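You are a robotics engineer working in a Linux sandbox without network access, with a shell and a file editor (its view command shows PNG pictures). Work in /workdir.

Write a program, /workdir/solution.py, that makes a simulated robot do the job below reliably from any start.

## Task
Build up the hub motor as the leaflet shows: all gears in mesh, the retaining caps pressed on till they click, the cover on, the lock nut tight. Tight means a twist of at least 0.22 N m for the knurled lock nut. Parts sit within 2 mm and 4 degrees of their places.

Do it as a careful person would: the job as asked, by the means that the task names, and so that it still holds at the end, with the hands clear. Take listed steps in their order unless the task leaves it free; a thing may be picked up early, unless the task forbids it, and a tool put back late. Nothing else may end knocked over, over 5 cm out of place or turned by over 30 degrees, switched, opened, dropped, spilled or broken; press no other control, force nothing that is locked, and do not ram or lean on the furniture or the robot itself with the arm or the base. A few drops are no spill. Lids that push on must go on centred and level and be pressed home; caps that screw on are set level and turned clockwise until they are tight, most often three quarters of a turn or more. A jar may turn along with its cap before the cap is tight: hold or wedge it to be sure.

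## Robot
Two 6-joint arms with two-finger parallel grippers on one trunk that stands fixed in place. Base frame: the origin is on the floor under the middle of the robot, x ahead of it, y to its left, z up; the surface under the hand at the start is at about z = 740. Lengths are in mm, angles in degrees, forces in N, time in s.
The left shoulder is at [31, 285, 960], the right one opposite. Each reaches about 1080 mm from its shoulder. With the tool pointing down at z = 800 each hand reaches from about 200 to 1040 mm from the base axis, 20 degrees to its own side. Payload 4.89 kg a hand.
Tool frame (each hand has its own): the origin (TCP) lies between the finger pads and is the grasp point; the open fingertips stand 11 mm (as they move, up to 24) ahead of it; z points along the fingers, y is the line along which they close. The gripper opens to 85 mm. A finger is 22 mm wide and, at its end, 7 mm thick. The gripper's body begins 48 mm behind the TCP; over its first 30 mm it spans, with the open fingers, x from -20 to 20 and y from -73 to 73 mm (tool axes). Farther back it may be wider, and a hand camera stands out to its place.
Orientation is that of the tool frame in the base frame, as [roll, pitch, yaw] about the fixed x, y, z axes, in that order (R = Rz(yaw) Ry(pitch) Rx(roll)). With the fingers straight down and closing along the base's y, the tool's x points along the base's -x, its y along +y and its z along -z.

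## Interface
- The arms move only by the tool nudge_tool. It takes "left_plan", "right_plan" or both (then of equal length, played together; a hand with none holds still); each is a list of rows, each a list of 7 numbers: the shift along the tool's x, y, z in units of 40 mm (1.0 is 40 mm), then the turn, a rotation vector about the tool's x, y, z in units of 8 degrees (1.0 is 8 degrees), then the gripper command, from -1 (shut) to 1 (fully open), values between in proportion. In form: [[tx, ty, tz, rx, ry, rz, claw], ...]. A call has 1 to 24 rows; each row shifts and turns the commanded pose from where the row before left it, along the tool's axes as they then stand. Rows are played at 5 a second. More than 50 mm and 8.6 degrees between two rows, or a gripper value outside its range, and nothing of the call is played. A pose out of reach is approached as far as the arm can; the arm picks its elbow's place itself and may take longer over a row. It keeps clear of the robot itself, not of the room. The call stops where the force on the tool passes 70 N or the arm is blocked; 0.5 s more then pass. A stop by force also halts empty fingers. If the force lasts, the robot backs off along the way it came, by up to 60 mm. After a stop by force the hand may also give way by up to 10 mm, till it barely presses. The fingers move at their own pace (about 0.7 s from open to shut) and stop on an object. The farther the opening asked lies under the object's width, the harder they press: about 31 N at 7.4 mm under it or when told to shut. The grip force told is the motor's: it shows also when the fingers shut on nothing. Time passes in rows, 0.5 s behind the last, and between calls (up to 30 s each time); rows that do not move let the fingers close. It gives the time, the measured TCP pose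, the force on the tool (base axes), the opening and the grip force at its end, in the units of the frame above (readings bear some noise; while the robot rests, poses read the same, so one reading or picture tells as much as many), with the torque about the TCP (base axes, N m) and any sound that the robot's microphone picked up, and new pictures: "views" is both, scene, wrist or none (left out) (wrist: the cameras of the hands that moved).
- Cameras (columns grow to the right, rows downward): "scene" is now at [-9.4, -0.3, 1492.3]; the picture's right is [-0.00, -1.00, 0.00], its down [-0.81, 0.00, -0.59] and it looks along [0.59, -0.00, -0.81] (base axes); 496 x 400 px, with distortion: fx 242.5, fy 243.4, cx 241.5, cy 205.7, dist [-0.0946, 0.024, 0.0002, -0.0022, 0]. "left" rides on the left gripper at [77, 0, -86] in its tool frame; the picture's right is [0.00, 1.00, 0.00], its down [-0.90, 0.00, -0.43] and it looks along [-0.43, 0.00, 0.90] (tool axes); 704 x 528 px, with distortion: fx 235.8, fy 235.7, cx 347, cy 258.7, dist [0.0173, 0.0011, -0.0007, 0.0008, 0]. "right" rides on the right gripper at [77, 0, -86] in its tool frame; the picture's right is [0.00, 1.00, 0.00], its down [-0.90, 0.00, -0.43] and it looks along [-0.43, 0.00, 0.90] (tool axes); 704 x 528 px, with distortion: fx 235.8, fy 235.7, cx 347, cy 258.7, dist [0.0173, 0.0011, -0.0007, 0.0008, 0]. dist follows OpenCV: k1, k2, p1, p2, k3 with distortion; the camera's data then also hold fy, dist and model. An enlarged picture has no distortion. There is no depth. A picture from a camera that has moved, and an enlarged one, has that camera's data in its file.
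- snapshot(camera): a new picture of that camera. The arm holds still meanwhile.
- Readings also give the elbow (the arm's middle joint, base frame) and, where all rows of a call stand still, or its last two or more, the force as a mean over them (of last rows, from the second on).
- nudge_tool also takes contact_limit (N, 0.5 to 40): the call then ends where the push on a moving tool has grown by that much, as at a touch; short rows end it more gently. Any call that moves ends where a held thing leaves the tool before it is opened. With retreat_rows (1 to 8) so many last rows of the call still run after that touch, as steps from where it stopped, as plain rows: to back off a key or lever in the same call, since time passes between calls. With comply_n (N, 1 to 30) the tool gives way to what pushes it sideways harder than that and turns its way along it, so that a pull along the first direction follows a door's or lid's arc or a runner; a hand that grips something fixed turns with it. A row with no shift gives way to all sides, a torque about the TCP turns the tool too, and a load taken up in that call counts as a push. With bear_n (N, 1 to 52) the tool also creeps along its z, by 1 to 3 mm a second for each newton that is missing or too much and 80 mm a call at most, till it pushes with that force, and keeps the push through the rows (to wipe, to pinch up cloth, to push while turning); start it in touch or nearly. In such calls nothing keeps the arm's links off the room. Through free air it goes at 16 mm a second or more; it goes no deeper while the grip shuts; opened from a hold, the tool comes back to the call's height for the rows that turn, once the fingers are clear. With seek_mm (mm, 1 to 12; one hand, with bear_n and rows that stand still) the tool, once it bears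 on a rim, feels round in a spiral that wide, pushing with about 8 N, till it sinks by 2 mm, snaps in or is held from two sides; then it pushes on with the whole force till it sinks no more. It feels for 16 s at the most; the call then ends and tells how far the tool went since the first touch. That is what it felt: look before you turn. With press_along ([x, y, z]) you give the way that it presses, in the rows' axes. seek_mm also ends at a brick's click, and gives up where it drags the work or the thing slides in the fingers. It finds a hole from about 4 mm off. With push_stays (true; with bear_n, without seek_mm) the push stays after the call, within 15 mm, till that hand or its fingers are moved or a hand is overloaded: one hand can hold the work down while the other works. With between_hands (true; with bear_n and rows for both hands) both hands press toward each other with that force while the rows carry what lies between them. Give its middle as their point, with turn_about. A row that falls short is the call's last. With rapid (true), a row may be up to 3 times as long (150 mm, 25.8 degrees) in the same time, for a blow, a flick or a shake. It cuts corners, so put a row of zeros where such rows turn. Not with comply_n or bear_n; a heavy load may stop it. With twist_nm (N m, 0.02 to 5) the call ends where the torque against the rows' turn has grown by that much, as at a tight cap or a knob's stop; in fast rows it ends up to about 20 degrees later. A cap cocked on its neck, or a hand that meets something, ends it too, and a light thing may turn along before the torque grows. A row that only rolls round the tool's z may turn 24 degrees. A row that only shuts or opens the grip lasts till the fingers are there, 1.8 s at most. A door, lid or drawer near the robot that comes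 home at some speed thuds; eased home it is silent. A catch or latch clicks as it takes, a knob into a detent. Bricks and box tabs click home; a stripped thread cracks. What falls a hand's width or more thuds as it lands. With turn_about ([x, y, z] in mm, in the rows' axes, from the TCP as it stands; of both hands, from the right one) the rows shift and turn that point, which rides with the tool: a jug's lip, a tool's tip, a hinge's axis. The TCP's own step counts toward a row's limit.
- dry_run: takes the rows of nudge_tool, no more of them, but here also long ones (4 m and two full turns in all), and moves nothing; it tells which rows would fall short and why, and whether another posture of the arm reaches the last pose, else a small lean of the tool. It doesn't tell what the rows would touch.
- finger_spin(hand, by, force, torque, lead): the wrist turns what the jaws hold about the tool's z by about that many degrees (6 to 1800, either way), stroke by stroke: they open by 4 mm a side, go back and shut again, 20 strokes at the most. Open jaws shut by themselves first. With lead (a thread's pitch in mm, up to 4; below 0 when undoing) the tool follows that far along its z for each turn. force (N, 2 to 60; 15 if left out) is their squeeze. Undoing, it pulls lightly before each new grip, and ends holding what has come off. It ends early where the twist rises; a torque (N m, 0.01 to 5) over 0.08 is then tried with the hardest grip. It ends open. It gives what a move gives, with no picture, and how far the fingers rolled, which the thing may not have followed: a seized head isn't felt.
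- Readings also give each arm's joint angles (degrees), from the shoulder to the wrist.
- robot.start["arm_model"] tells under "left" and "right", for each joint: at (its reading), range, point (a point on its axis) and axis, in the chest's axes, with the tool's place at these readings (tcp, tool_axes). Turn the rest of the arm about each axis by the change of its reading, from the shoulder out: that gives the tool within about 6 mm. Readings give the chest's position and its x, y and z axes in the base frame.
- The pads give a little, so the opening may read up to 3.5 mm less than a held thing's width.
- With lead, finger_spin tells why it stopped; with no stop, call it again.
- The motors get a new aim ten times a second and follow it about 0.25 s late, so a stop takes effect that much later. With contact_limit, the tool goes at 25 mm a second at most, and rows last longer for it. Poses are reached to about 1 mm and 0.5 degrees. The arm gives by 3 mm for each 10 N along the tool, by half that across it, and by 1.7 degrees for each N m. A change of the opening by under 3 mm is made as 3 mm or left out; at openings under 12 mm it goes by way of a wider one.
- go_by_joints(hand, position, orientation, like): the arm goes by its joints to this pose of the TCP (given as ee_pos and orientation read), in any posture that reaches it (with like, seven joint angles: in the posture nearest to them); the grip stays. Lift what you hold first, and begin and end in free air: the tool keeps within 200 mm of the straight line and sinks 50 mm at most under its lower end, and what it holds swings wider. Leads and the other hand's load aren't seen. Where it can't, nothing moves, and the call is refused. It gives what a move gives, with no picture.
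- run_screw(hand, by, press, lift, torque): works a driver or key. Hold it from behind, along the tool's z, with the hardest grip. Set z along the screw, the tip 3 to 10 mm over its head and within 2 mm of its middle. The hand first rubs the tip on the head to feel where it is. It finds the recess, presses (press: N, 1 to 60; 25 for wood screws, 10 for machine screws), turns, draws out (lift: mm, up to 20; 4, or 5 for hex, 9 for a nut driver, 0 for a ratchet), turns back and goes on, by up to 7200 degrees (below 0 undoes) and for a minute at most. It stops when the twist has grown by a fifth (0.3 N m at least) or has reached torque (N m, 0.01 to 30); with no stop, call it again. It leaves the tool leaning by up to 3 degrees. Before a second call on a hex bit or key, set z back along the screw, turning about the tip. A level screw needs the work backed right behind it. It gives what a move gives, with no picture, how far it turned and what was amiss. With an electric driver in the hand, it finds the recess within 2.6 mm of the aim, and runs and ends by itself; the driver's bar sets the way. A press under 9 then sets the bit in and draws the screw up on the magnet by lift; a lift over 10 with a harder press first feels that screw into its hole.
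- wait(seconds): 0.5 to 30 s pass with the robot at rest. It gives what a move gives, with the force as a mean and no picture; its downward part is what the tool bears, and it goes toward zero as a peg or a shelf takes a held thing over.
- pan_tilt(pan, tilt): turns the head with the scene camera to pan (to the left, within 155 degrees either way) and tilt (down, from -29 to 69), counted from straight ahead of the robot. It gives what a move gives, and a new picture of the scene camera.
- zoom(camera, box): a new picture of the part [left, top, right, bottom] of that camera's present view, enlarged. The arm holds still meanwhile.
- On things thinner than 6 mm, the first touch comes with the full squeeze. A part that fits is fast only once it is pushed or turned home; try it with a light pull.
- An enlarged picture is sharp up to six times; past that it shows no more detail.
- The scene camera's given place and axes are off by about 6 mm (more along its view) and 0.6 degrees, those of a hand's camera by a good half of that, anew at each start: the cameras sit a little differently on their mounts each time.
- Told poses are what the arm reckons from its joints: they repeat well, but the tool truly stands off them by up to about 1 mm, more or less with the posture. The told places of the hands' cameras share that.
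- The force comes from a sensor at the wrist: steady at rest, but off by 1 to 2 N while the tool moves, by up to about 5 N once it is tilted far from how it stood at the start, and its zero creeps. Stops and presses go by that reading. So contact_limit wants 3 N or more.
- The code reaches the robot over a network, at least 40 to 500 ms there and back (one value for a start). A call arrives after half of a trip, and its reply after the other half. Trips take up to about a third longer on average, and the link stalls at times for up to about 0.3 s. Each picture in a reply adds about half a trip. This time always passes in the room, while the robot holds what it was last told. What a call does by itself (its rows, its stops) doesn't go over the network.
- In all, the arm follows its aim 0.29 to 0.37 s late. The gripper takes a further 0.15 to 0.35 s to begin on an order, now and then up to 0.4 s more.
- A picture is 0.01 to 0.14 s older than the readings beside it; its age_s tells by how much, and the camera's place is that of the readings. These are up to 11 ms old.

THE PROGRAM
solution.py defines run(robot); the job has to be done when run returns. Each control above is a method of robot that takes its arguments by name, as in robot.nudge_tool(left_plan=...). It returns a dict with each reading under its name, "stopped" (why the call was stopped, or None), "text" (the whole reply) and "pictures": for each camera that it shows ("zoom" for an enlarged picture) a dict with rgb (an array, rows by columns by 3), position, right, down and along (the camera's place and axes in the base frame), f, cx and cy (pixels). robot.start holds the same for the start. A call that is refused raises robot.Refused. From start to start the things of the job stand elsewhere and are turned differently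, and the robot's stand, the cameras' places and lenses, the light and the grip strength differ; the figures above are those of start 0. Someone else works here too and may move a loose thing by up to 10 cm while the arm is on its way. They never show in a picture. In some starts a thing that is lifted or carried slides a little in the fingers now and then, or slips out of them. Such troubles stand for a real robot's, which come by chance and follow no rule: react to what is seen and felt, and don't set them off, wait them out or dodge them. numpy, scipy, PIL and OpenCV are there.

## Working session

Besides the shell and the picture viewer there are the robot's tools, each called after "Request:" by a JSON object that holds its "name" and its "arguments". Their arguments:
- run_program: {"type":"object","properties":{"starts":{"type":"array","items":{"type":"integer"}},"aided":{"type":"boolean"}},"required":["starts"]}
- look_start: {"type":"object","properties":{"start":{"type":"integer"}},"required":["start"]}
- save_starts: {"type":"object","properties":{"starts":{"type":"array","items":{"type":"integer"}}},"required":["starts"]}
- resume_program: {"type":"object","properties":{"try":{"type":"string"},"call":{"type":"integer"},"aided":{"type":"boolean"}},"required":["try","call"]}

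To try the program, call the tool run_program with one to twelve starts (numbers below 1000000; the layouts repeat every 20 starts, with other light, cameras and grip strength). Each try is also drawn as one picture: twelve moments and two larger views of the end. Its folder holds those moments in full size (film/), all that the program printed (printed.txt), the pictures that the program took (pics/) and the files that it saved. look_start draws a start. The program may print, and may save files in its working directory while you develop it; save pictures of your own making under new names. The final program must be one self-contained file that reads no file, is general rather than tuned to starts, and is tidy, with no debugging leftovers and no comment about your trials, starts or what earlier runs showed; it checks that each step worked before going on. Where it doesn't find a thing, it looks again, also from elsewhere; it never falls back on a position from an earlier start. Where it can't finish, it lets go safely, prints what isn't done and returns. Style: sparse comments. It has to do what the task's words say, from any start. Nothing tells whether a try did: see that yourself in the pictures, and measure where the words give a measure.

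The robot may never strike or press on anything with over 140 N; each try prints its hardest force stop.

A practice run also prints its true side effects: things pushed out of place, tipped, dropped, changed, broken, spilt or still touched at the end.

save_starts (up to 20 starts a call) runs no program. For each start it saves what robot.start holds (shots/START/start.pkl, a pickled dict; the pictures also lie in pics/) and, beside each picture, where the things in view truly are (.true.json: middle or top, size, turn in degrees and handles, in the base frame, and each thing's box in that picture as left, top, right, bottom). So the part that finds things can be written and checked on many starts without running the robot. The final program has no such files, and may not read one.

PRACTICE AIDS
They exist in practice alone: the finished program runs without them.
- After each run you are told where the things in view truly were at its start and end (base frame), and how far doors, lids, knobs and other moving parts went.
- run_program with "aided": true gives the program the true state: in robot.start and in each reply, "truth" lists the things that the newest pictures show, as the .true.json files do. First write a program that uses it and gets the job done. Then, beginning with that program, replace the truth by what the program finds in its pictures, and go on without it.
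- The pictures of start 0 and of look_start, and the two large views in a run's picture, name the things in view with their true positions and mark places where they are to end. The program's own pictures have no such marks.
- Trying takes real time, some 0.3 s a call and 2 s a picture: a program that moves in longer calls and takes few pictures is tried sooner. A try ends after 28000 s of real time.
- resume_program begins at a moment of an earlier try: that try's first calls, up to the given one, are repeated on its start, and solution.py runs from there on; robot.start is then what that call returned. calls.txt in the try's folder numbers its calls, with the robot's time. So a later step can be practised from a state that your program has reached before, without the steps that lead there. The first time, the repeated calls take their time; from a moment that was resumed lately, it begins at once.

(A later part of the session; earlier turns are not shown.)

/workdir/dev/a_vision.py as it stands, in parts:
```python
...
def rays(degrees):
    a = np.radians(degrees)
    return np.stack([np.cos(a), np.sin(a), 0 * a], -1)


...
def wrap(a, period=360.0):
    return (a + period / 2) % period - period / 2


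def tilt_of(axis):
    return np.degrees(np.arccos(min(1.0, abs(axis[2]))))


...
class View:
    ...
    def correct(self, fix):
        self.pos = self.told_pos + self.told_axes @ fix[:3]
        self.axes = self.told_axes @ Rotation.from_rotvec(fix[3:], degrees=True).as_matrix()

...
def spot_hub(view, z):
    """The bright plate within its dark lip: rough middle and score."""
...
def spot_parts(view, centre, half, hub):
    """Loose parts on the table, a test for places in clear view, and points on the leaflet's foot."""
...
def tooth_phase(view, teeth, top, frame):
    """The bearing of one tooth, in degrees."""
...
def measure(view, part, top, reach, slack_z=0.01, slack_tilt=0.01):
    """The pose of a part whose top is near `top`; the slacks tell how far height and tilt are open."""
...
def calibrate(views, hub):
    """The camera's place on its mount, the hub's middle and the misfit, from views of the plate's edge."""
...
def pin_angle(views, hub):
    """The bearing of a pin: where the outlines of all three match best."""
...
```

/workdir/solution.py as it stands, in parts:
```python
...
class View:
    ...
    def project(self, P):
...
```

```bash
cd /workdir; cat > dev/b_motion.py <<'E'


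class Trouble(Exception):
    """A step that could not be done."""


def down(yaw):
    """Fingers down; at yaw 0 the camera is on the robot's side."""
    return Rotation.from_euler('z', yaw, degrees=True).as_matrix() @ np.diag([-1.0, 1.0, -1.0])


def tips(opening):
    """How far the fingertips stand ahead of the TCP."""
    return np.interp(opening, [0, 15, 30, 45, 60, 85], [23.8, 24.1, 23.4, 21.5, 18.9, 10.7])


class Arm:
    def __init__(self, robot, side):
        self.robot, self.side, self.sign = robot, side, 1 if side == 'left' else -1
        self.claw, self.fix, self.hub = 1.0, np.zeros(6), None
        self.read(robot.start)
        self.first = View(robot.start['pictures'][side]), self.pos, self.rot

    def read(self, reply):
        self.pos = np.array(reply[self.side + '_ee_pos'], float)
        self.rot = Rotation.from_euler('xyz', reply[self.side + '_orientation'], degrees=True).as_matrix()
        self.opening = reply[self.side + '_opening']
        self.force = np.array(reply[self.side + '_ft_force'], float)
        neutral = self.neutral(self.pos)
        self.yaw = neutral + wrap(np.degrees(np.arctan2(-self.rot[0, 1], self.rot[1, 1])) - neutral)
        self.reply = reply
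        return reply

    def distance(self, point):
        return np.hypot(point[0] - 60, point[1] - 420 * self.sign)

    def neutral(self, point):
        """The yaw at which the wrist is in the middle of its range over this point."""
        bearing = np.arctan2(point[1] - 420 * self.sign, point[0] - 60)
        return np.degrees(bearing + self.sign * np.arcsin(min(1, 133 / self.distance(point))))

    def play(self, rows, **options):
        """True if all rows ran."""
        for i in range(0, len(rows), 24):
            if self.read(self.robot.nudge_tool(**{self.side + '_plan': rows[i:i + 24]}, **options))['stopped']:
                log('stop', self.side, self.reply['stopped'][:130], self.pos, self.force)  #D
                return False
        return True

    def still(self, n):
        return [[0.0] * 6 + [self.claw]] * n

    def move(self, pos, yaw=None, lean=None, step=40, settle=0, **options):
        """A straight move; `lean` tilts the tool from upright, and with no yaw it keeps its orientation."""
        shift = np.round(pos - self.pos)
        spin, tilt = 0.0, np.zeros(3)
        if yaw is not None:
            spin = np.round(2 * (yaw - self.yaw)) / 2
            goal = down(self.yaw) if lean is None else down(self.yaw) @ lean
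            tilt = Rotation.from_matrix(self.rot.T @ goal).as_rotvec(degrees=True)
            tilt = tilt * (abs(tilt) > 0.4)
        n = int(max(1, np.ceil(np.linalg.norm(shift) / step), np.ceil((abs(spin) + np.linalg.norm(tilt)) / 8)))
        rows, rot = [], self.rot
        for k in np.arange(1, n + 1) / n:
            after = (Rotation.from_euler('z', k * spin, degrees=True).as_matrix() @ self.rot
                     @ Rotation.from_rotvec(k * tilt, degrees=True).as_matrix())
            turn = Rotation.from_matrix(rot.T @ after).as_rotvec(degrees=True)
            rows.append(np.r_[rot.T @ shift / n / 40, turn / 8, self.claw].tolist())
            rot = after
        return self.play(rows + self.still(settle), **options)

    def rise(self, z, **options):
        return self.pos[2] > z - 1 or self.move(np.r_[self.pos[:2], z], **options)

    def grip(self, opening):
        self.claw = float(np.clip(opening / 42.5 - 1, -1, 1))
        self.play(self.still(3))

    def zoom(self, box):
        return View(self.robot.zoom(camera=self.side, box=[int(v) for v in box])['pictures']['zoom'], self.fix)

    def look(self, point, half):
        """An enlarged view of what lies within `half` of a point."""
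        view, pos, rot = self.first
        view.correct(self.fix)
        point = pos + rot @ self.rot.T @ (point - self.pos)
        height, width = view.image.shape[:2]
        size = np.clip(half * view.f[0] / ((point - view.pos) @ view.axes[:, 2]), 44, height / 2) * np.r_[width / height, 1]
        middle = np.clip(view.project(point), size, [width, height] - size)
        return self.zoom(np.r_[middle - size, middle + size])
E
cat > dev/c_task.py <<'E'


Hold = namedtuple('Hold', 'offset lean phase')
TRAVEL = 190.0


def hand_hull(part, opening):
    """Points on the hand and on the camera's line of sight: tool x, tool y and height over the fingertips."""
    half = opening / 2
    corners = [(11, half, 0), (11, half + 7, 0), (0, half + 7, 0), (11, half + 13, 7), (0, half + 13, 7),
               (14, half + 22, 25), (16, half + 31, 45), (20, 0, 70), (20, 40, 70), (20, 73, 70), (55, 25, 105),
               (38, 25, 120)]
    points = [(sx * x, sy * y, h) for x, y, h in corners for sx in (1, -1) for sy in (1, -1)]
    points += [(x, y, 105) for x in (65, 82, 98) for y in (-14, 0, 14)]
    return np.array(points + [(15 + 62 * k, 0, 10 + 130 * k) for k in (0.2, 0.4, 0.6, 0.8)], float)


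class Job:
    def __init__(self, robot):
        self.robot = robot
        self.arms = [Arm(robot, 'left'), Arm(robot, 'right')]
        self.hub, self.pins = None, None
        self.sightings, self.foot, self.misses = [], np.zeros((0, 3)), []
        self.stack = 2.0

    def table(self, arm):
        return arm.hub[2] - PLATE_OVER_TABLE

    def park(self, arm):
        arm.rise(self.hub[2] + 130)
        arm.move(np.array([450, 450 * arm.sign, self.hub[2] + 257]), 0)

    def travel(self, arm, pos, yaw):
        """Takes an empty hand to a pose, over everything on the table and with the other hand away."""
        other = self.arms[arm is self.arms[0]]
        if other.pos[1] * other.sign < 440 or other.pos[2] < self.hub[2] + 250:
            self.park(other)
        safe = self.hub[2] - PLATE_OVER_TABLE + TRAVEL
        arm.rise(safe)
        arm.move(np.r_[pos[:2], max(safe, pos[2])], yaw, settle=2 * int(pos[2] >= safe))
        if pos[2] < safe:
            arm.move(pos, yaw, settle=2)

    def find_hub(self):
        z = 740 + PLATE_OVER_TABLE
        self.hub, score = max((spot_hub(View(p), z) for p in self.robot.start['pictures'].values()), key=lambda s: s[1])
        log('hub', self.hub, score)  #D

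    def learn_hub(self, arm):
        """Calibrates the hand's camera on the hub and feels the height of its axle."""
        hub, views = self.hub, []
        neutral = arm.neutral(hub)
        self.travel(arm, hub + 170 * UP, neutral)
        for turn, shift in ((0, (0, 0, 170)), (0, (50, 0, 130)), (0, (0, 60, 130)), (0, (0, -60, 130)),
                            (90, (0, 0, 95)), (-90, (0, 0, 95)), (0, (0, 0, 95))):
            arm.move(hub + shift, neutral + turn, settle=2)
            views.append(arm.look(hub + 10 * UP, 76))
        _, hub, _ = calibrate(views, hub)
        arm.grip(0)
        arm.move(hub + (AXLE_H + tips(0) + 10) * UP, neutral)
        arm.move(hub + (AXLE_H + tips(0) - 10) * UP, step=1, contact_limit=4)
        hub[2] = arm.pos[2] - tips(0) - AXLE_H
        arm.rise(hub[2] + 130)
        arm.grip(85)
        arm.fix, arm.hub, error = calibrate(views, hub)
        self.hub, self.pins = arm.hub, pin_angle(views, arm.hub) + np.array([0, 120, -120])
        log('cal', arm.side, arm.fix, arm.hub, error, self.pins[0])  #D

    def survey(self, arm, xy, height):
        """Looks down from over this place and brings the list of loose parts up to date."""
        self.travel(arm, np.r_[xy, self.table(arm) + height], 0)
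        if arm.claw < 1:
            arm.grip(85)
        view = arm.zoom([160, 30, 544, 318] if height > TRAVEL else [171, 60, 523, 324])
        found, in_view, foot = spot_parts(view, arm.pos + [15, 0, 0], (270, 380) if height > TRAVEL else (180, 220), arm.hub)
        self.foot = np.r_[self.foot, np.reshape(foot, (-1, 3))]
        found = [s for s in found if in_view(s) and s.xy[1] > -600 and self.leaflet_gap(np.r_[s.xy, 0][None])[0] > 5]
        self.sightings = found + [s for s in self.sightings if not in_view(s)
                                  and all(np.linalg.norm(s.xy - t.xy) > 15 for t in found)]
        log('survey', arm.side, arm.pos, [(s.part.name[:3], s.xy.round().tolist(), round(s.score, 2)) for s in found])  #D
        return found

    def leaflet_gap(self, points):
        """How far points (x, y, height over the table) are from the leaflet, which leans back."""
        behind = self.foot[abs(self.foot[:, 1] - self.hub[1]) < 150]
        if len(behind) < 5:
            return np.full(len(points), np.inf)
        foot = self.foot[abs(self.foot[:, 0] - np.median(behind[:, 0])) < 18]
        slope, x0 = np.polyfit(foot[:, 1], foot[:, 0], 1)
        x, y, height = points.T
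        return np.max([x0 + slope * y + 0.5 * height - x, foot[:, 1].min() - y, y - foot[:, 1].max()], 0)

    def gap(self, points, but):
        """The least room that points (x, y, height over the table) have, leaving out the part at `but`."""
        hub, turn = self.hub[:2], self.pins[0]
        posts = [(hub, 77, 60), (hub, 64, PLATE_OVER_TABLE + self.stack), (hub, 18, PLATE_OVER_TABLE + AXLE_H)]
        posts += [(hub + 71 * u[:2], 28, 21) for u in rays(turn + np.array([45, 135, 225, 315]))]
        posts += [(hub + 81 * u[:2], 15, 8) for u in rays(turn + np.array([0, 180]))]
        posts += [(s.xy, s.part.r, s.part.height) for s in self.sightings if np.linalg.norm(s.xy - but) > 12]
        gaps = [np.maximum(np.linalg.norm(points[:, :2] - xy, axis=1) - r, points[:, 2] - h) for xy, r, h in posts]
        return min(np.min(gaps), self.leaflet_gap(points).min())

    def find(self, part):
        """The hand to use and a fresh sighting of such a part."""
        def merit(s):
            return min(s.score, 0.8) - sum(0.15 for m in self.misses if m.part is part and np.linalg.norm(m.xy - s.xy) < 12)

        places = [(dx, dy) for dy in (200, -200, 400, -400) for dx in (-110, 70)]
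        for _ in range(24):
            known = [s for s in self.sightings if s.part is part and merit(s) > 0.3]
            if known:
                best = max(known, key=merit)
                arm = min(self.arms, key=lambda a: a.distance(best.xy))
                found = self.survey(arm, best.xy, TRAVEL)
                near = [s for s in found if s.part is part and merit(s) > 0.3 and np.linalg.norm(s.xy - best.xy) < 25]
                if near:
                    return arm, near[0]
                self.sightings = [s for s in self.sightings if s is not best]
            elif places:
                xy = self.hub[:2] + places.pop(0)
                self.survey(min(self.arms, key=lambda a: a.distance(xy)), xy, 320)
        raise Trouble(f'no {part.name} was found')

    def grasp_pose(self, part, top, yaw):
        aside = 52 * rays(yaw + 90) if part is RING else 0
        return top - aside + (tips(part.width) - part.depth) * UP

    def grasp_yaw(self, arm, part, top, yaws, liked):
        hull = hand_hull(part, part.width + 14)

        def merit(yaw):
            tip = self.grasp_pose(part, top, yaw) - (tips(part.width) + self.table(arm)) * UP
            return min(self.gap(tip + hull * [1, 1, -1] @ down(yaw).T, top[:2]), 14) - abs(yaw - liked) / 40

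        return max((y for y in yaws if abs(y - arm.neutral(top)) < 160), key=merit)

    def pick(self, part, liked):
        """Takes such a part from the table; returns the hand and the part's pose in it."""
        for _ in range(8):
            arm, seen = self.find(part)
            top = np.r_[seen.xy, self.table(arm) + part.height]
            yaw = self.grasp_yaw(arm, part, top, np.arange(-200, 200, 5), liked)
            arm.grip(part.width + 14)
            self.travel(arm, self.grasp_pose(part, top, yaw) + 32 * UP, yaw)
            pose = measure(arm.look(top, part.r + 14), part, top, 8)
            log('hover', part.name, yaw, pose.top - top, pose.support)  #D
            if pose.support < 0.45:
                self.misses.append(seen)
                continue
            if part.teeth and part is not RING:
                pitch = 360 / part.teeth.n
                yaw += wrap(pose.phase + pitch / 2 - 90 - yaw, pitch)
            grasp = self.grasp_pose(part, pose.top, yaw)
            arm.move(grasp + 18 * UP, yaw)
            if not arm.move(grasp, step=3, contact_limit=5):
                continue
            arm.grip(0)
            log('grip', part.name, arm.opening, arm.pos - grasp, arm.force)  #D
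            if abs(arm.opening - part.width + 1) < 3.5:
                self.sightings = [s for s in self.sightings if s is not seen]
                return arm, Hold(arm.rot.T @ (pose.top - arm.pos), np.eye(3), pose.phase - arm.yaw)
            arm.grip(part.width + 14)
        raise Trouble(f'the {part.name} could not be picked up')

    def check_hold(self, arm, part, hold):
        top = arm.pos + arm.rot @ hold.offset
        pose = measure(arm.look(top, part.r + 14), part, top, 8, 3, 3)
        axis = arm.rot.T @ pose.axis
        lean = Rotation.align_vectors([-UP], [axis])[0].as_matrix()
        log('hold', part.name, arm.opening, 'd', arm.rot.T @ (pose.top - top), 'axis', np.degrees(axis[:2]), 'sup', pose.support,  #D
            'phase', wrap(pose.phase - arm.yaw - hold.phase, 360 / part.teeth.n) if part.teeth else 0, arm.force)  #D
        return Hold(arm.rot.T @ (pose.top - arm.pos), lean if tilt_of(axis) > 2 or part is RING else np.eye(3), pose.phase - arm.yaw)

    def bring(self, arm, hold, top, yaw, **options):
        return arm.move(top - down(yaw) @ hold.lean @ hold.offset, yaw, hold.lean, **options)

    def carry(self, arm, part, hold, seat, yaw):
        top = arm.pos + arm.rot @ hold.offset
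        low, high = self.table(arm) + 50 + part.height, arm.hub[2] + AXLE_H + 8 + part.height
        away = (top - arm.hub)[:2]
        distance = np.linalg.norm(away)
        near = arm.hub[:2] + away * min(1, (part.r + 125) / distance)
        self.bring(arm, hold, np.r_[top[:2], low], arm.yaw, step=20)
        self.bring(arm, hold, np.r_[near, low], arm.yaw)
        self.bring(arm, hold, np.r_[near, high], arm.yaw)
        self.bring(arm, hold, np.r_[seat[:2], high], yaw, settle=2)

    def press(self, arm, top, opening, force, yaw):
        arm.rise(top[2] + tips(opening) + 10)
        arm.grip(opening)
        arm.move(top + (tips(opening) + 8) * UP, yaw)
        arm.move(top + (tips(opening) - 4) * UP, step=1, contact_limit=4)
        a = arm.pos[2] - tips(opening) - top[2]
        arm.play(arm.still(10), bear_n=force)
        log('press', a, arm.pos[2] - tips(opening) - top[2], arm.force, arm.reply['text'][-400:] if force > 20 else '')  #D
        arm.move(top + (tips(opening) + 8) * UP, yaw)
        arm.move(top + (tips(opening) - 4) * UP, step=1, contact_limit=4)
        log('again', arm.pos[2] - tips(opening) - top[2])  #D
        arm.move(top + (tips(opening) + 8) * UP, yaw)

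    def inspect(self, arm, part, seat, yaw):
        arm.rise(arm.hub[2] + 95)
        arm.grip(85)
        arm.move(arm.hub + 95 * UP, yaw, settle=2)
        view = arm.look(arm.hub + 12 * UP, 70)
        if part is not COVER and part is not NUT:
            ring = measure(view, RING, arm.hub + 12 * UP, 3)
            self.ring = ring.phase
            self.sun = tooth_phase(view, SUN.teeth, arm.hub + 18 * UP, np.eye(3))
            log('ring', ring.top - arm.hub, ring.phase, ring.support, 'sun', self.sun)  #D
        pose = measure(view, part, seat, 4, 3, 3)
        log('inspect', part.name, pose.top - seat, np.degrees(pose.axis[:2]), pose.phase, pose.support)  #D

    def fit(self, part, pin=None):
        yaw = self.pins[0] + 30 * (part is RING) if pin is None else wrap(pin, 180)
        arm, hold = self.pick(part, 0)
        seat = arm.hub + (part.seat + part.height) * UP + (0 if pin is None else PIN_CIRCLE * rays(pin))
        self.carry(arm, part, hold, seat, yaw)
        hold = self.check_hold(arm, part, hold)
        entry, release = {RING: (2, 0), SUN: (55, 7), BEARING: (20, 9), PLANET: (20, 6), CAP: (6, 0),
                          COVER: (14, 0), NUT: (12.5, 0)}[part]
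        if part is PLANET:
            fr = 66 * (pin - self.ring) / 360
            ring_yaw = yaw + wrap(pin - (fr + 0.5) * 15 - hold.phase - yaw, 15)
            fs = 18 * (pin - self.sun) / 360
            sun_yaw = ring_yaw + wrap(pin + (fs + 0.5) * 15 - hold.phase - ring_yaw, 15)
            log('mesh', ring_yaw, sun_yaw)  #D
            yaw = sun_yaw
        self.bring(arm, hold, seat + (entry + 4) * UP, yaw, settle=2)
        self.bring(arm, hold, seat + (entry + 4) * UP, yaw, settle=2)
        hold = self.check_hold(arm, part, hold)
        self.bring(arm, hold, seat + (entry + 4) * UP, yaw, settle=2)
        log('over', arm.pos + arm.rot @ hold.offset - seat, arm.force)  #D
        if part is PLANET:
            arm.move(arm.pos + (-10) * UP, step=1, contact_limit=6, settle=2)
            log('half', arm.pos + arm.rot @ hold.offset - seat, arm.force)  #D
            arm.move(arm.pos, ring_yaw, hold.lean, settle=2)
            yaw = ring_yaw
        now = (arm.pos + arm.rot @ hold.offset - seat)[2]
        arm.move(arm.pos + (release - 1.5 * (release == 0) - now) * UP, step=1.5, contact_limit=6)
        arm.play(arm.still(3))
        log('down', arm.pos + arm.rot @ hold.offset - seat, arm.force)  #D
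        arm.look(seat, part.r + 25)
        if part is NUT:
            for _ in range(3):
                arm.read(self.robot.finger_spin(hand=arm.side, by=1080, lead=2, torque=0.3, force=20))
                log('spin', arm.pos + arm.rot @ hold.offset - seat, arm.reply['text'][:500])  #D
        else:
            arm.grip(part.width + 5)
        if part in (SUN, BEARING, PLANET, CAP, COVER):
            self.press(arm, seat, {SUN: 15, BEARING: 11, PLANET: 25, CAP: 0, COVER: 17}[part], 35 if part is CAP else 12, yaw)
        self.inspect(arm, part, seat, yaw)


def run(robot):
    job = Job(robot)
    job.find_hub()
    for arm in job.arms:
        job.learn_hub(arm)
        for dx in (-110, 70):
            job.survey(arm, job.hub[:2] + [dx, 200 * arm.sign], 320)
    job.fit(RING)
    job.fit(SUN)
    for part in (BEARING, PLANET, CAP):
        for pin in job.pins:
            job.fit(part, pin)
    job.fit(COVER)
    job.stack = 30
    job.fit(NUT)
    for arm in job.arms:
        job.park(arm)
E
cat > dev/z_debug.py <<'E'


CALLS = [0, 0.0]


def log(*things):
    def show(t):
        if isinstance(t, (float, np.floating)):
            return f'{t:.2f}'
        if isinstance(t, np.ndarray):
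            return '[' + ' '.join(f'{v:.2f}' for v in t.ravel()) + ']'
        return str(t)
    with open('log.txt', 'a') as f:
        f.write(f'#{CALLS[0]} t{CALLS[1]:.0f} ' + ' '.join(show(t) for t in things) + '\n')


class Counted:
    def __init__(self, robot):
        self._robot = robot

    def __getattr__(self, name):
        thing = getattr(self._robot, name)
        if name in ('start', 'Refused'):
            return thing

        def call(**kw):
            reply = thing(**kw)
            CALLS[0] += 1
            CALLS[1] = reply.get('time_s', CALLS[1])
            sounds = {k: v for k, v in reply.items() if 'sound' in k or 'heard' in k}
            if sounds:
                log('SOUND', sounds)
            with open('texts.txt', 'a') as f:
                f.write(f'#{CALLS[0]} {name} {reply.get("text")}\n')
            return reply
        return call


plain_run = run


def run(robot):
    plain_run(Counted(robot))
E
cat > build.py <<'E'
import sys,re
final='final' in sys.argv
s=''.join(open(f'dev/{n}.py').read() for n in ['a_vision','b_motion','c_task']+([] if final else ['z_debug']))
if final: s=''.join(l for l in s.splitlines(True) if not l.rstrip().endswith('#D'))
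open('solution.py','w').write(s); compile(s,'solution.py','exec'); print(len(s.splitlines()),'lines')
E
python3 build.py
```

```text
706 lines
```

Request:
{"name": "run_program", "arguments": {"starts": [0,1]}}

```text
start 0: the program ran to its end; ended at 955 s after 511 calls; force stops 0; side effects: none; picture: runs/008_start0/film.png
truly, at the start (base frame, mm): ring gear middle [424.0, 107.0, 746.0], turned -1.0 degrees; sun gear middle [437.0, 304.0, 749.0], turned 56.0 degrees; ball bearing middle [674.0, 49.0, 746.0], turned 106.0 degrees; planet gear middle [661.0, -352.0, 747.0], turned -86.0 degrees; ball bearing middle [431.0, 14.0, 746.0], turned -29.0 degrees; planet gear middle [722.0, -102.0, 747.0], turned -79.0 degrees; ball bearing middle [417.0, -94.0, 746.0], turned 53.0 degrees; planet gear middle [696.0, -29.0, 747.0], turned 156.0 degrees; side cover middle [690.0, 166.0, 760.0], turned -89.0 degrees; retaining cap middle [499.0, -308.0, 744.0], turned 130.0 degrees; retaining cap middle [563.0, -135.0, 744.0], turned -41.0 degrees; retaining cap middle [698.0, -267.0, 744.0], turned -16.0 degrees; knurled lock nut middle [460.0, 384.0, 746.0], turned 40.0 degrees; battery cell middle [591.0, -720.0, 781.0], turned -90.0 degrees; battery cell middle [541.0, -720.0, 781.0], turned -90.0 degrees
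truly, at the end (base frame, mm): ring gear middle [556.0, 1.0, 808.0], turned 50.0 degrees; sun gear middle [556.0, 0.0, 811.0], turned 57.0 degrees; ball bearing middle [588.0, 0.0, 808.0], turned 74.0 degrees; planet gear middle [540.0, -27.0, 809.0], turned -21.0 degrees; ball bearing middle [540.0, 28.0, 808.0], turned -91.0 degrees; planet gear middle [588.0, 0.0, 809.0], turned -81.0 degrees; ball bearing middle [540.0, -27.0, 808.0], turned 113.0 degrees; planet gear middle [540.0, 28.0, 809.0], turned 99.0 degrees; side cover middle [556.0, 1.0, 825.0], turned -89.0 degrees; retaining cap middle [540.0, -27.0, 821.0], turned -170.0 degrees; retaining cap middle [528.0, 5.0, 814.0], turned -44.0 degrees; retaining cap middle [588.0, 0.0, 822.0], turned -16.0 degrees; knurled lock nut middle [556.0, 0.0, 852.0], turned 32.0 degrees; battery cell middle [541.0, -720.0, 781.0], turned -90.0 degrees; battery cell middle [591.0, -720.0, 781.0], turned -90.0 degrees; battery cell middle [541.0, -770.0, 781.0], turned -90.0 degrees

start 1: the program ran to its end; ended at 984 s after 515 calls; force stops 0; side effects: none; picture: runs/008_start1/film.png
truly, at the start (base frame, mm): ring gear middle [479.0, 21.0, 746.0], turned -107.0 degrees; sun gear middle [601.0, 221.0, 749.0], turned 173.0 degrees; ball bearing middle [723.0, -218.0, 746.0], turned -124.0 degrees; planet gear middle [799.0, 5.0, 747.0], turned 97.0 degrees; ball bearing middle [717.0, -290.0, 746.0], turned 143.0 degrees; planet gear middle [786.0, -232.0, 747.0], turned 57.0 degrees; ball bearing middle [768.0, -386.0, 746.0], turned 19.0 degrees; planet gear middle [542.0, -203.0, 747.0], turned -110.0 degrees; side cover middle [767.0, 163.0, 760.0], turned -68.0 degrees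; retaining cap middle [481.0, -274.0, 744.0], turned 79.0 degrees; retaining cap middle [497.0, -383.0, 744.0], turned -157.0 degrees; retaining cap middle [782.0, -66.0, 744.0], turned -27.0 degrees; knurled lock nut middle [666.0, 307.0, 746.0], turned -170.0 degrees
truly, at the end (base frame, mm): ring gear middle [656.0, -50.0, 808.0], turned -76.0 degrees; sun gear middle [656.0, -50.0, 811.0], turned -180.0 degrees; ball bearing middle [640.0, -23.0, 808.0], turned -179.0 degrees; planet gear middle [641.0, -23.0, 809.0], turned 38.0 degrees; ball bearing middle [640.0, -77.0, 808.0], turned -149.0 degrees; planet gear middle [687.0, -50.0, 809.0], turned 53.0 degrees; ball bearing middle [687.0, -50.0, 808.0], turned 23.0 degrees; planet gear middle [641.0, -77.0, 809.0], turned -53.0 degrees; side cover middle [655.0, -50.0, 825.0], turned -67.0 degrees; retaining cap middle [688.0, -50.0, 821.0], turned 77.0 degrees; retaining cap middle [640.0, -23.0, 821.0], turned 142.0 degrees; knurled lock nut middle [656.0, -50.0, 852.0], turned 180.0 degrees
```

```bash
cd /workdir; grep -v survey runs/008_start0/log.txt | cut -c1-330
```

```text
#0 t0 hub [555.00 0.00 803.00] 0.88
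#20 t35 stop left stopped in row 13 (left hand): the force on the tool changed by as much as was asked; the commanded pose now lies on the row's lin [555.40 -0.40 881.60] [0.30 -0.20 0.40]
#22 t38 cal left [4.85 0.34 0.68 0.09 -0.18 -0.11] [555.84 -0.01 802.80] 0.09 0.00
#46 t82 stop right stopped in row 12 (right hand): the force on the tool changed by as much as was asked; the commanded pose now lies on the row's li [556.90 0.10 881.90] [-0.60 0.30 1.40]
#48 t85 cal right [0.90 -0.26 -8.52 0.16 0.00 0.32] [557.01 0.01 803.10] 0.07 0.00
#60 t105 hover ring gear -20 [0.76 0.19 -0.00] 0.55
#63 t111 grip ring gear 8.30 [-0.28 -0.23 0.22] [-0.30 0.00 1.90]
#68 t117 hold ring gear 8.30 d [0.61 -0.77 0.71] axis [0.63 0.64] sup 0.53 phase 0.11 [0.10 -0.20 -1.90]
#71 t121 hold ring gear 8.80 d [0.20 -0.31 -0.16] axis [0.53 0.34] sup 0.43 phase -0.08 [-0.20 -0.30 -2.20]
#72 t122 over [-0.08 0.32 5.63] [-0.20 -0.30 -2.10]
#74 t126 down [0.21 0.24 -0.28] [0.10 -0.50 -1.20]
#80 t133 ring [0.30 0.65 11.59] 0.41 0.60 sun 0.57
#80 t133 inspect ring gear [0.45 0.71 -1.04] [-0.38 -0.01] 0.36 0.72
#88 t144 hover sun gear 0 [0.55 0.54 -0.00] 0.98
#91 t150 grip sun gear 29.10 [-0.05 -0.64 0.18] [-0.10 -0.30 0.10]
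#96 t159 hold sun gear 29.10 d [0.53 -0.88 -0.50] axis [-1.13 0.10] sup 0.88 phase -0.11 [0.50 -0.10 -1.10]
#99 t162 hold sun gear 29.10 d [-0.03 0.05 -0.23] axis [-1.21 0.25] sup 0.86 phase -0.14 [0.30 -0.50 -0.80]
#100 t164 over [0.18 0.08 59.43] [0.20 -0.30 -0.80]
#103 t174 down [0.78 -0.02 7.33] [0.00 0.00 -0.50]
#109 t184 stop left stopped in row 13 (left hand): the force on the tool changed by as much as was asked; the commanded pose now lies on the row's lin [556.40 0.50 844.00] [0.10 -0.30 0.20]
#110 t187 press -0.90 -1.00 [-2.20 1.20 11.00] 
#112 t190 stop left stopped in row 8 (left hand): the force on the tool changed by as much as was asked; the commanded pose now lies on the row's line [555.30 0.30 844.00] [0.50 -0.10 0.40]
#112 t190 again -0.90
#117 t196 ring [0.44 0.64 11.43] 0.41 0.66 sun -1.10
#117 t196 inspect sun gear [0.84 0.18 -1.00] [-0.47 -0.59] 2.12 0.62
#125 t207 hover ball bearing 35 [0.20 0.28 -0.00] 0.94
#128 t213 grip ball bearing 22.10 [-0.50 -0.28 -0.67] [0.00 -0.50 -0.10]
#133 t219 hold ball bearing 22.10 d [-0.95 -0.40 1.28] axis [0.78 0.24] sup 0.97 phase 0 [0.20 0.00 -0.40]
#136 t222 hold ball bearing 22.10 d [0.34 0.28 0.49] axis [0.80 0.29] sup 0.96 phase 0 [0.10 -0.40 -0.40]
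#137 t224 over [0.17 -0.43 24.02] [0.00 -0.30 -0.60]
#139 t228 down [0.77 -0.18 8.62] [1.10 2.50 0.10]
#145 t237 stop left stopped in row 12 (left hand): the force on the tool changed by as much as was asked; the commanded pose now lies on the row's lin [587.50 -0.70 839.00] [0.20 -0.30 0.20]
#146 t240 press -0.82 -0.82 [-2.90 1.80 12.70] 
#148 t244 stop left stopped in row 7 (left hand): the force on the tool changed by as much as was asked; the commanded pose now lies on the row's line [587.30 0.40 839.00] [0.00 -0.10 0.40]
#148 t244 again -0.82
#153 t250 ring [0.29 0.43 11.82] 0.42 0.36 sun 1.43
#153 t250 inspect ball bearing [-0.27 -0.11 -1.25] [-5.42 -1.40] 0.00 0.42
#161 t260 hover ball bearing 0 [-0.11 -0.02 -0.00] 0.99
#164 t266 grip ball bearing 21.60 [0.61 -0.03 0.13] [-0.10 -0.30 0.40]
#169 t272 hold ball bearing 21.60 d [-1.12 -0.20 0.97] axis [0.93 -0.30] sup 0.97 phase 0 [-0.20 -0.20 -0.60]
#172 t276 hold ball bearing 21.60 d [-0.26 0.26 0.60] axis [0.91 -0.08] sup 0.99 phase 0 [-0.10 -0.20 -0.30]
#173 t277 over [0.55 -0.16 23.53] [0.00 -0.50 -0.40]
#175 t282 down [0.94 -0.70 8.63] [-0.50 -3.50 0.10]
#181 t291 stop left stopped in row 12 (left hand): the force on the tool changed by as much as was asked; the commanded pose now lies on the row's lin [540.80 26.80 839.20] [0.10 -0.40 0.20]
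#182 t294 press -0.62 -0.72 [-2.80 1.50 11.70] 
#184 t298 stop left stopped in row 8 (left hand): the force on the tool changed by as much as was asked; the commanded pose now lies on the row's line [540.10 26.90 838.90] [0.00 -0.10 0.70]
#184 t298 again -0.92
#189 t304 ring [0.47 0.54 11.74] 0.41 0.38 sun -2.69
#189 t304 inspect ball bearing [0.32 -0.02 -0.56] [0.72 0.37] 0.00 0.95
#197 t318 hover ball bearing 0 [0.37 0.71 -0.00] 1.00
#200 t323 grip ball bearing 22.10 [-0.22 0.19 -0.27] [-0.50 0.10 0.40]
#205 t330 hold ball bearing 22.10 d [-0.89 -0.64 1.81] axis [1.22 0.02] sup 0.93 phase 0 [-0.50 -0.20 -0.30]
#208 t333 hold ball bearing 22.10 d [0.01 -0.14 -0.12] axis [1.17 -0.05] sup 0.92 phase 0 [0.40 -0.40 0.30]
#209 t335 over [-0.25 0.09 24.30] [0.30 0.00 0.40]
#211 t339 down [0.52 1.15 10.51] [3.10 2.90 1.10]
#217 t349 stop right stopped in row 12 (right hand): the force on the tool changed by as much as was asked; the commanded pose now lies on the row's li [541.50 -27.20 839.00] [0.20 0.30 0.90]
#218 t352 press -1.12 -1.12 [-2.60 -1.80 12.30] 
#220 t355 stop right stopped in row 7 (right hand): the force on the tool changed by as much as was asked; the commanded pose now lies on the row's lin [541.60 -27.30 839.00] [-0.40 -0.60 0.50]
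#220 t355 again -1.12
#225 t361 ring [0.54 0.78 11.52] 0.31 0.55 sun 1.08
#225 t361 inspect ball bearing [0.19 0.13 -1.08] [0.31 0.10] 0.00 0.99
#232 t371 hover planet gear 0 [0.83 0.28 0.00] 0.93
#235 t377 grip planet gear 38.50 [0.22 -0.23 -0.80] [-0.10 -0.20 0.10]
#240 t382 hold planet gear 38.50 d [-2.15 -0.33 4.02] axis [0.74 -3.95] sup 0.50 phase 2.56 [-0.10 -0.20 -0.10]
#240 t382 mesh -2.13 -3.80
#243 t386 hold planet gear 38.50 d [2.56 -0.09 -3.92] axis [-0.42 0.06] sup 0.88 phase -2.60 [-0.50 -0.40 -0.30]
#244 t388 over [0.83 0.11 23.70] [-0.50 0.20 -0.10]
#245 t391 half [0.73 0.31 13.90] [-0.10 0.10 0.40]
#247 t394 stop right stopped in row 5 (right hand): the force on the tool changed by as much as was asked; the commanded pose now lies on the row's lin [589.80 0.70 842.50] [-0.10 0.10 0.40]
#248 t395 down [0.64 0.49 10.90] [0.10 0.20 0.10]
#254 t405 stop right stopped in row 14 (right hand): the force on the tool changed by as much as was asked; the commanded pose now lies on the row's li [588.80 0.60 840.00] [-0.60 -0.20 0.30]
#255 t408 press -0.73 -0.93 [-2.30 0.50 10.80] 
#257 t411 stop right stopped in row 6 (right hand): the force on the tool changed by as much as was asked; the commanded pose now lies on the row's lin [588.90 0.50 840.00] [-0.20 -0.40 0.30]
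#257 t411 again -0.73
#262 t417 ring [0.51 0.31 12.00] 0.33 0.31 sun 3.37
#262 t417 inspect planet gear [0.96 0.29 -1.55] [-0.85 -0.24] -7.26 0.74
#269 t426 hover planet gear 0 [-0.19 0.51 -0.00] 0.98
#272 t431 grip planet gear 38.50 [0.14 1.49 0.80] [-0.70 0.00 0.10]
#277 t438 hold planet gear 38.50 d [0.15 1.52 0.34] axis [-0.12 -0.10] sup 0.87 phase -0.21 [-0.30 -0.40 -0.10]
#277 t438 mesh -58.61 -62.05
#280 t441 hold planet gear 38.50 d [0.22 0.48 0.74] axis [-4.08 0.97] sup 0.57 phase -0.61 [-0.20 0.10 0.20]
#281 t443 over [0.62 -0.01 24.15] [-0.30 -0.60 -0.50]
#282 t446 half [0.52 0.09 14.15] [0.00 -0.30 0.40]
#285 t452 down [0.11 0.18 6.85] [-2.80 -0.40 0.30]
#291 t461 stop right stopped in row 13 (right hand): the force on the tool changed by as much as was asked; the commanded pose now lies on the row's li [540.60 28.00 839.90] [-0.40 -0.10 1.10]
#292 t464 press -0.83 -1.03 [-2.90 -2.00 13.90] 
#294 t467 stop right stopped in row 5 (right hand): the force on the tool changed by as much as was asked; the commanded pose now lies on the row's lin [540.70 26.60 839.70] [-0.10 0.00 0.20]
#294 t467 again -1.03
#299 t473 ring [0.11 0.35 12.00] 0.32 0.32 sun -4.08
#299 t473 inspect planet gear [0.04 -0.03 -1.02] [0.09 -0.19] -5.86 0.95
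#306 t483 hover planet gear 0 [0.16 -0.29 -0.00] 0.85
#309 t489 grip planet gear 38.50 [0.19 -0.06 -0.20] [-0.10 -0.50 0.50]
#314 t496 hold planet gear 38.50 d [0.72 -1.16 -0.23] axis [-0.02 0.00] sup 0.88 phase -0.14 [0.40 -0.50 -0.30]
#314 t496 mesh 61.15 63.33
#317 t500 hold planet gear 38.50 d [-0.23 -0.08 0.40] axis [0.08 -0.15] sup 0.91 phase 0.00 [0.00 -0.70 0.00]
#318 t502 over [0.01 -0.01 23.74] [-0.10 -0.50 0.10]
#319 t505 half [0.21 0.29 13.44] [0.30 0.30 0.10]
#322 t510 down [-0.03 0.07 6.14] [0.10 -0.10 0.00]
#328 t519 stop right stopped in row 12 (right hand): the force on the tool changed by as much as was asked; the commanded pose now lies on the row's li [541.40 -27.00 839.80] [0.20 0.10 0.30]
#329 t522 press -0.93 -1.13 [-1.50 -2.10 11.70] 
#331 t525 stop right stopped in row 6 (right hand): the force on the tool changed by as much as was asked; the commanded pose now lies on the row's lin [541.00 -27.00 839.60] [-0.60 -0.40 0.50]
#331 t525 again -1.13
#336 t531 ring [0.33 0.69 11.54] 0.41 0.48 sun -1.47
#336 t531 inspect planet gear [0.34 0.37 -1.04] [-0.10 -0.06] -6.56 1.00
#343 t541 hover retaining cap 0 [1.81 -0.25 -0.00] 0.95
#346 t547 grip retaining cap 25.50 [0.84 0.40 -0.49] [-0.20 0.00 0.20]
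#351 t554 hold retaining cap 25.50 d [-0.50 0.29 0.30] axis [0.18 0.02] sup 0.98 phase 0 [0.00 -0.40 -0.20]
#354 t557 hold retaining cap 25.50 d [0.16 0.16 0.03] axis [0.93 -0.15] sup 0.86 phase 0 [0.30 -0.30 -0.40]
#355 t559 over [0.09 0.33 9.76] [-0.10 -0.50 -0.30]
#357 t563 down [0.49 0.33 0.06] [-0.20 -0.40 2.80]
#359 t565 SOUND {'heard': 'snap'}
#363 t572 stop right stopped in row 12 (right hand): the force on the tool changed by as much as was asked; the commanded pose now lies on the row's li [589.00 0.20 850.40] [0.00 0.20 0.60]
#364 t575 press 0.50 -0.20 [-7.70 -5.20 34.70] 1, 29.78]
right_wrist_torque: [-0.14, 0.23, 0.02]
right_opening: 0.0
right_grasp_force: 21.0
right_joint angles: [27.1, 34.2, 0.0, 89.9, 124.0, 90.1, 27.0]
right_elbow: [270.2, -304.9, 1311.0]
right joints allow a turn about the tool's z of: [140.0, -200.0]
chest position: [-0.7, -0.2, 959.9]
chest axes: [[1.0, 0.0, 0.0009], [0.0, 1.0, 0.0001], [-0.0009, -0.0001, 1.0]]
head pan, tilt: [-0.2, 53.9]
#366 t578 stop right stopped in row 2 (right hand): the force on the tool changed by as much as was asked; the commanded pose now lies on the row's lin [590.30 0.50 850.40] [0.10 0.00 1.90]
#366 t578 again 0.50
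#371 t584 ring [0.04 0.18 11.73] 0.34 0.42 sun -5.02
#371 t584 inspect retaining cap [0.84 -0.30 -0.90] [-2.74 0.10] 0.00 0.66
#378 t594 hover retaining cap -55 [2.64 -0.39 -0.00] 0.99
#381 t600 grip retaining cap 25.50 [-0.44 -0.11 -0.29] [-0.20 -0.60 0.40]
#386 t606 hold retaining cap 25.50 d [-0.31 0.07 0.27] axis [0.53 0.46] sup 0.91 phase 0 [0.40 -0.90 -0.20]
#389 t610 hold retaining cap 25.50 d [6.72 -0.71 -5.71] axis [4.27 -18.36] sup 0.48 phase 0 [0.10 -0.30 0.20]
#390 t612 over [-0.02 0.52 12.26] [1.30 2.20 3.90]
#391 t613 stop right stopped in row 4 (right hand): the force on the tool changed by as much as was asked; the commanded pose now lies on the row's lin [548.20 23.70 848.20] [-0.80 0.90 -0.10]
#392 t615 down [-0.33 -0.22 12.26] [-0.20 0.80 -0.50]
#398 t623 stop right stopped in row 4 (right hand): the force on the tool changed by as much as was asked; the commanded pose now lies on the row's lin [541.40 27.60 856.40] [-0.10 -0.50 0.10]
#399 t626 press 6.50 4.30 [1.40 0.20 33.20] .22, -1.98, 28.29]
right_wrist_torque: [0.06, 0.03, 0.01]
right_opening: 0.0
right_grasp_force: 21.3
right_joint angles: [31.1, 31.9, 0.0, 93.3, 125.7, 90.1, 91.1]
right_elbow: [249.2, -298.1, 1320.9]
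right joints allow a turn about the tool's z of: [80.0, -260.0]
chest position: [-0.6, -0.0, 960.1]
chest axes: [[1.0, 0.0, 0.0006], [0.0, 1.0, 0.0], [-0.0006, 0.0, 1.0]]
head pan, tilt: [-0.2, 53.9]
#401 t628 stop right stopped in row 4 (right hand): the force on the tool changed by as much as was asked; the commanded pose now lies on the row's lin [542.40 27.80 855.60] [1.00 0.10 3.20]
#401 t628 again 5.70
#406 t634 ring [0.13 0.19 12.00] 0.32 0.25 sun -4.83
#406 t634 inspect retaining cap [1.52 -2.18 5.85] [-6.45 0.43] 0.00 0.21
#413 t644 hover retaining cap 0 [2.78 -0.90 -0.00] 0.99
#416 t650 grip retaining cap 26.00 [0.42 0.05 -0.39] [0.40 -0.30 0.30]
#421 t658 hold retaining cap 26.00 d [0.43 -0.64 -0.05] axis [0.18 -0.62] sup 0.83 phase 0 [0.10 -0.60 0.10]
#424 t661 hold retaining cap 26.00 d [2.41 -0.07 1.70] axis [-5.52 -3.57] sup 0.30 phase 0 [0.10 0.00 0.50]
#425 t663 over [0.07 -0.36 10.81] [0.10 -0.40 0.40]
#426 t665 stop right stopped in row 8 (right hand): the force on the tool changed by as much as was asked; the commanded pose now lies on the row's lin [539.70 -25.40 848.60] [-0.20 -1.40 0.90]
#427 t666 down [-0.56 -0.55 4.21] [-0.70 -1.00 1.20]
#433 t676 stop right stopped in row 10 (right hand): the force on the tool changed by as much as was asked; the commanded pose now lies on the row's li [541.70 -27.30 850.20] [-0.50 -0.30 1.00]
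#434 t678 SOUND {'heard': 'snap'}
#434 t678 press 0.30 -1.40 [-8.00 -5.30 35.10] ght_wrist_torque: [-0.13, 0.2, 0.01]
right_opening: 0.0
right_grasp_force: 20.7
right_joint angles: [26.7, 28.2, 0.0, 100.4, 128.7, 90.0, -33.5]
right_elbow: [236.0, -323.1, 1335.0]
right joints allow a turn about the tool's z of: [200.0, -140.0]
chest position: [-0.8, 0.0, 960.0]
chest axes: [[1.0, 0.0, 0.0008], [0.0, 1.0, 0.0001], [-0.0008, -0.0001, 1.0]]
head pan, tilt: [-0.2, 53.9]
heard: snap
#436 t681 stop right stopped in row 4 (right hand): the force on the tool changed by as much as was asked; the commanded pose now lies on the row's lin [542.10 -27.10 849.00] [0.80 -0.30 1.50]
#436 t681 again -0.90
#441 t687 ring [0.28 0.50 11.47] 0.37 0.55 sun -2.00
#441 t687 inspect retaining cap [-0.05 -0.05 -1.20] [-1.07 -2.02] 0.00 0.93
#450 t702 hover side cover 0 [0.92 -0.31 0.00] 0.60
#453 t708 grip side cover 34.80 [-0.22 0.26 0.33] [0.30 0.00 -0.40]
#458 t714 hold side cover 34.80 d [-1.03 0.42 0.97] axis [1.30 0.20] sup 0.71 phase 0 [-0.10 0.30 -3.00]
#461 t717 hold side cover 34.80 d [0.03 -0.56 -0.01] axis [3.74 0.16] sup 0.71 phase 0 [2.10 3.00 -3.40]
#462 t719 over [0.56 -0.00 19.00] [7.30 0.60 -4.90]
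#463 t721 stop left stopped in row 6 (left hand): the force on the tool changed by as much as was asked; the commanded pose now lies on the row's line [555.80 0.30 872.90] [4.20 0.50 -4.30]
#464 t722 down [0.31 -0.20 14.50] [6.30 0.40 -3.80]
#470 t732 stop left stopped in row 11 (left hand): the force on the tool changed by as much as was asked; the commanded pose now lies on the row's lin [556.00 -0.10 869.80] [-0.10 -0.30 -0.10]
#471 t735 press 0.49 0.39 [-3.60 1.30 13.00] 
#473 t738 stop left stopped in row 5 (left hand): the force on the tool changed by as much as was asked; the commanded pose now lies on the row's line [556.10 -0.40 869.90] [0.10 0.40 -0.30]
#473 t738 again 0.59
#478 t743 inspect side cover [-0.37 0.41 0.77] [0.39 0.15] 0.00 0.68
#486 t755 hover lock nut 0 [1.00 0.30 -0.00] 0.85
#489 t760 grip lock nut 29.90 [-0.15 0.15 -0.50] [-0.60 -0.10 0.40]
#494 t767 hold lock nut 29.90 d [-0.31 -0.30 0.63] axis [2.52 0.03] sup 0.70 phase 0 [-0.20 0.20 -1.30]
#497 t771 hold lock nut 29.90 d [-0.02 0.29 -0.48] axis [2.07 0.06] sup 0.72 phase 0 [0.30 -0.20 -1.00]
#498 t772 over [-0.53 0.46 16.54] [0.10 0.10 -0.90]
#499 t775 stop left stopped in row 8 (left hand): the force on the tool changed by as much as was asked; the commanded pose now lies on the row's line [557.00 0.20 879.40] [0.40 0.20 0.20]
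#500 t776 down [1.10 0.03 8.04] [2.70 0.20 -0.80]
#502 t844 spin [-0.12 0.39 5.08] time_s: 844.4
left_ee_pos: [556.8, 0.2, 876.4]
left_orientation: [-179.8, 2.4, -0.6]
left_ft_force: [-0.3, 0.0, -0.6]
left_mean force: [-0.07, 0.16, -0.75]
left_wrist_torque: [0.01, -0.04, -0.01]
left_opening: 44.7
left_grasp_force: 0.1
left_joint angles: [28.0, 29.9, 0.0, 91.8, 119.5, 89.1, -152.6]
left_elbow: [243.9, 313.9, 1328.1]
right_ee_pos: [450.3, -449.9, 1059.5]
right_orientation: [179.9, 0.0, -179.7]
right_ft_force: [-0.3, -0.6, 0.4]
right_mean force: [-0.13, -0.8, 0.38]
right_wrist_to
#503 t907 spin [-0.43 -0.02 3.29] time_s: 906.6
left_ee_pos: [556.5, -0.4, 874.6]
left_orientation: [-179.0, 2.4, -0.2]
left_ft_force: [-0.5, 0.2, -0.6]
left_mean force: [-0.24, 0.05, -1.16]
left_wrist_torque: [0.0, -0.07, -0.02]
left_opening: 44.7
left_grasp_force: 0.1
left_joint angles: [28.3, 30.2, 0.0, 91.5, 119.1, 89.8, -151.9]
left_elbow: [245.0, 312.8, 1326.9]
right_ee_pos: [450.3, -449.9, 1059.5]
right_orientation: [179.9, 0.0, -179.7]
right_ft_force: [-0.2, -0.4, 0.5]
right_mean force: [-0.22, -0.6, 0.38]
right_wrist_to
#504 t942 spin [-0.07 0.10 2.45] time_s: 942.4
left_ee_pos: [556.2, 0.3, 873.8]
left_orientation: [-178.6, -2.4, 126.5]
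left_ft_force: [-0.5, 0.0, -0.5]
left_mean force: [-0.33, -0.11, -0.64]
left_wrist_torque: [0.02, -0.1, 0.0]
left_opening: 44.7
left_grasp_force: 0.1
left_joint angles: [28.2, 30.3, 0.0, 91.4, 119.0, 89.8, -25.3]
left_elbow: [246.0, 312.2, 1327.0]
right_ee_pos: [450.3, -449.9, 1059.5]
right_orientation: [179.9, 0.0, -179.7]
right_ft_force: [-0.4, -0.2, 0.5]
right_mean force: [-0.25, -0.37, 0.52]
right_wrist_to
#508 t949 inspect lock nut [0.41 0.07 0.95] [-1.56 1.81] 0.00 0.62
```

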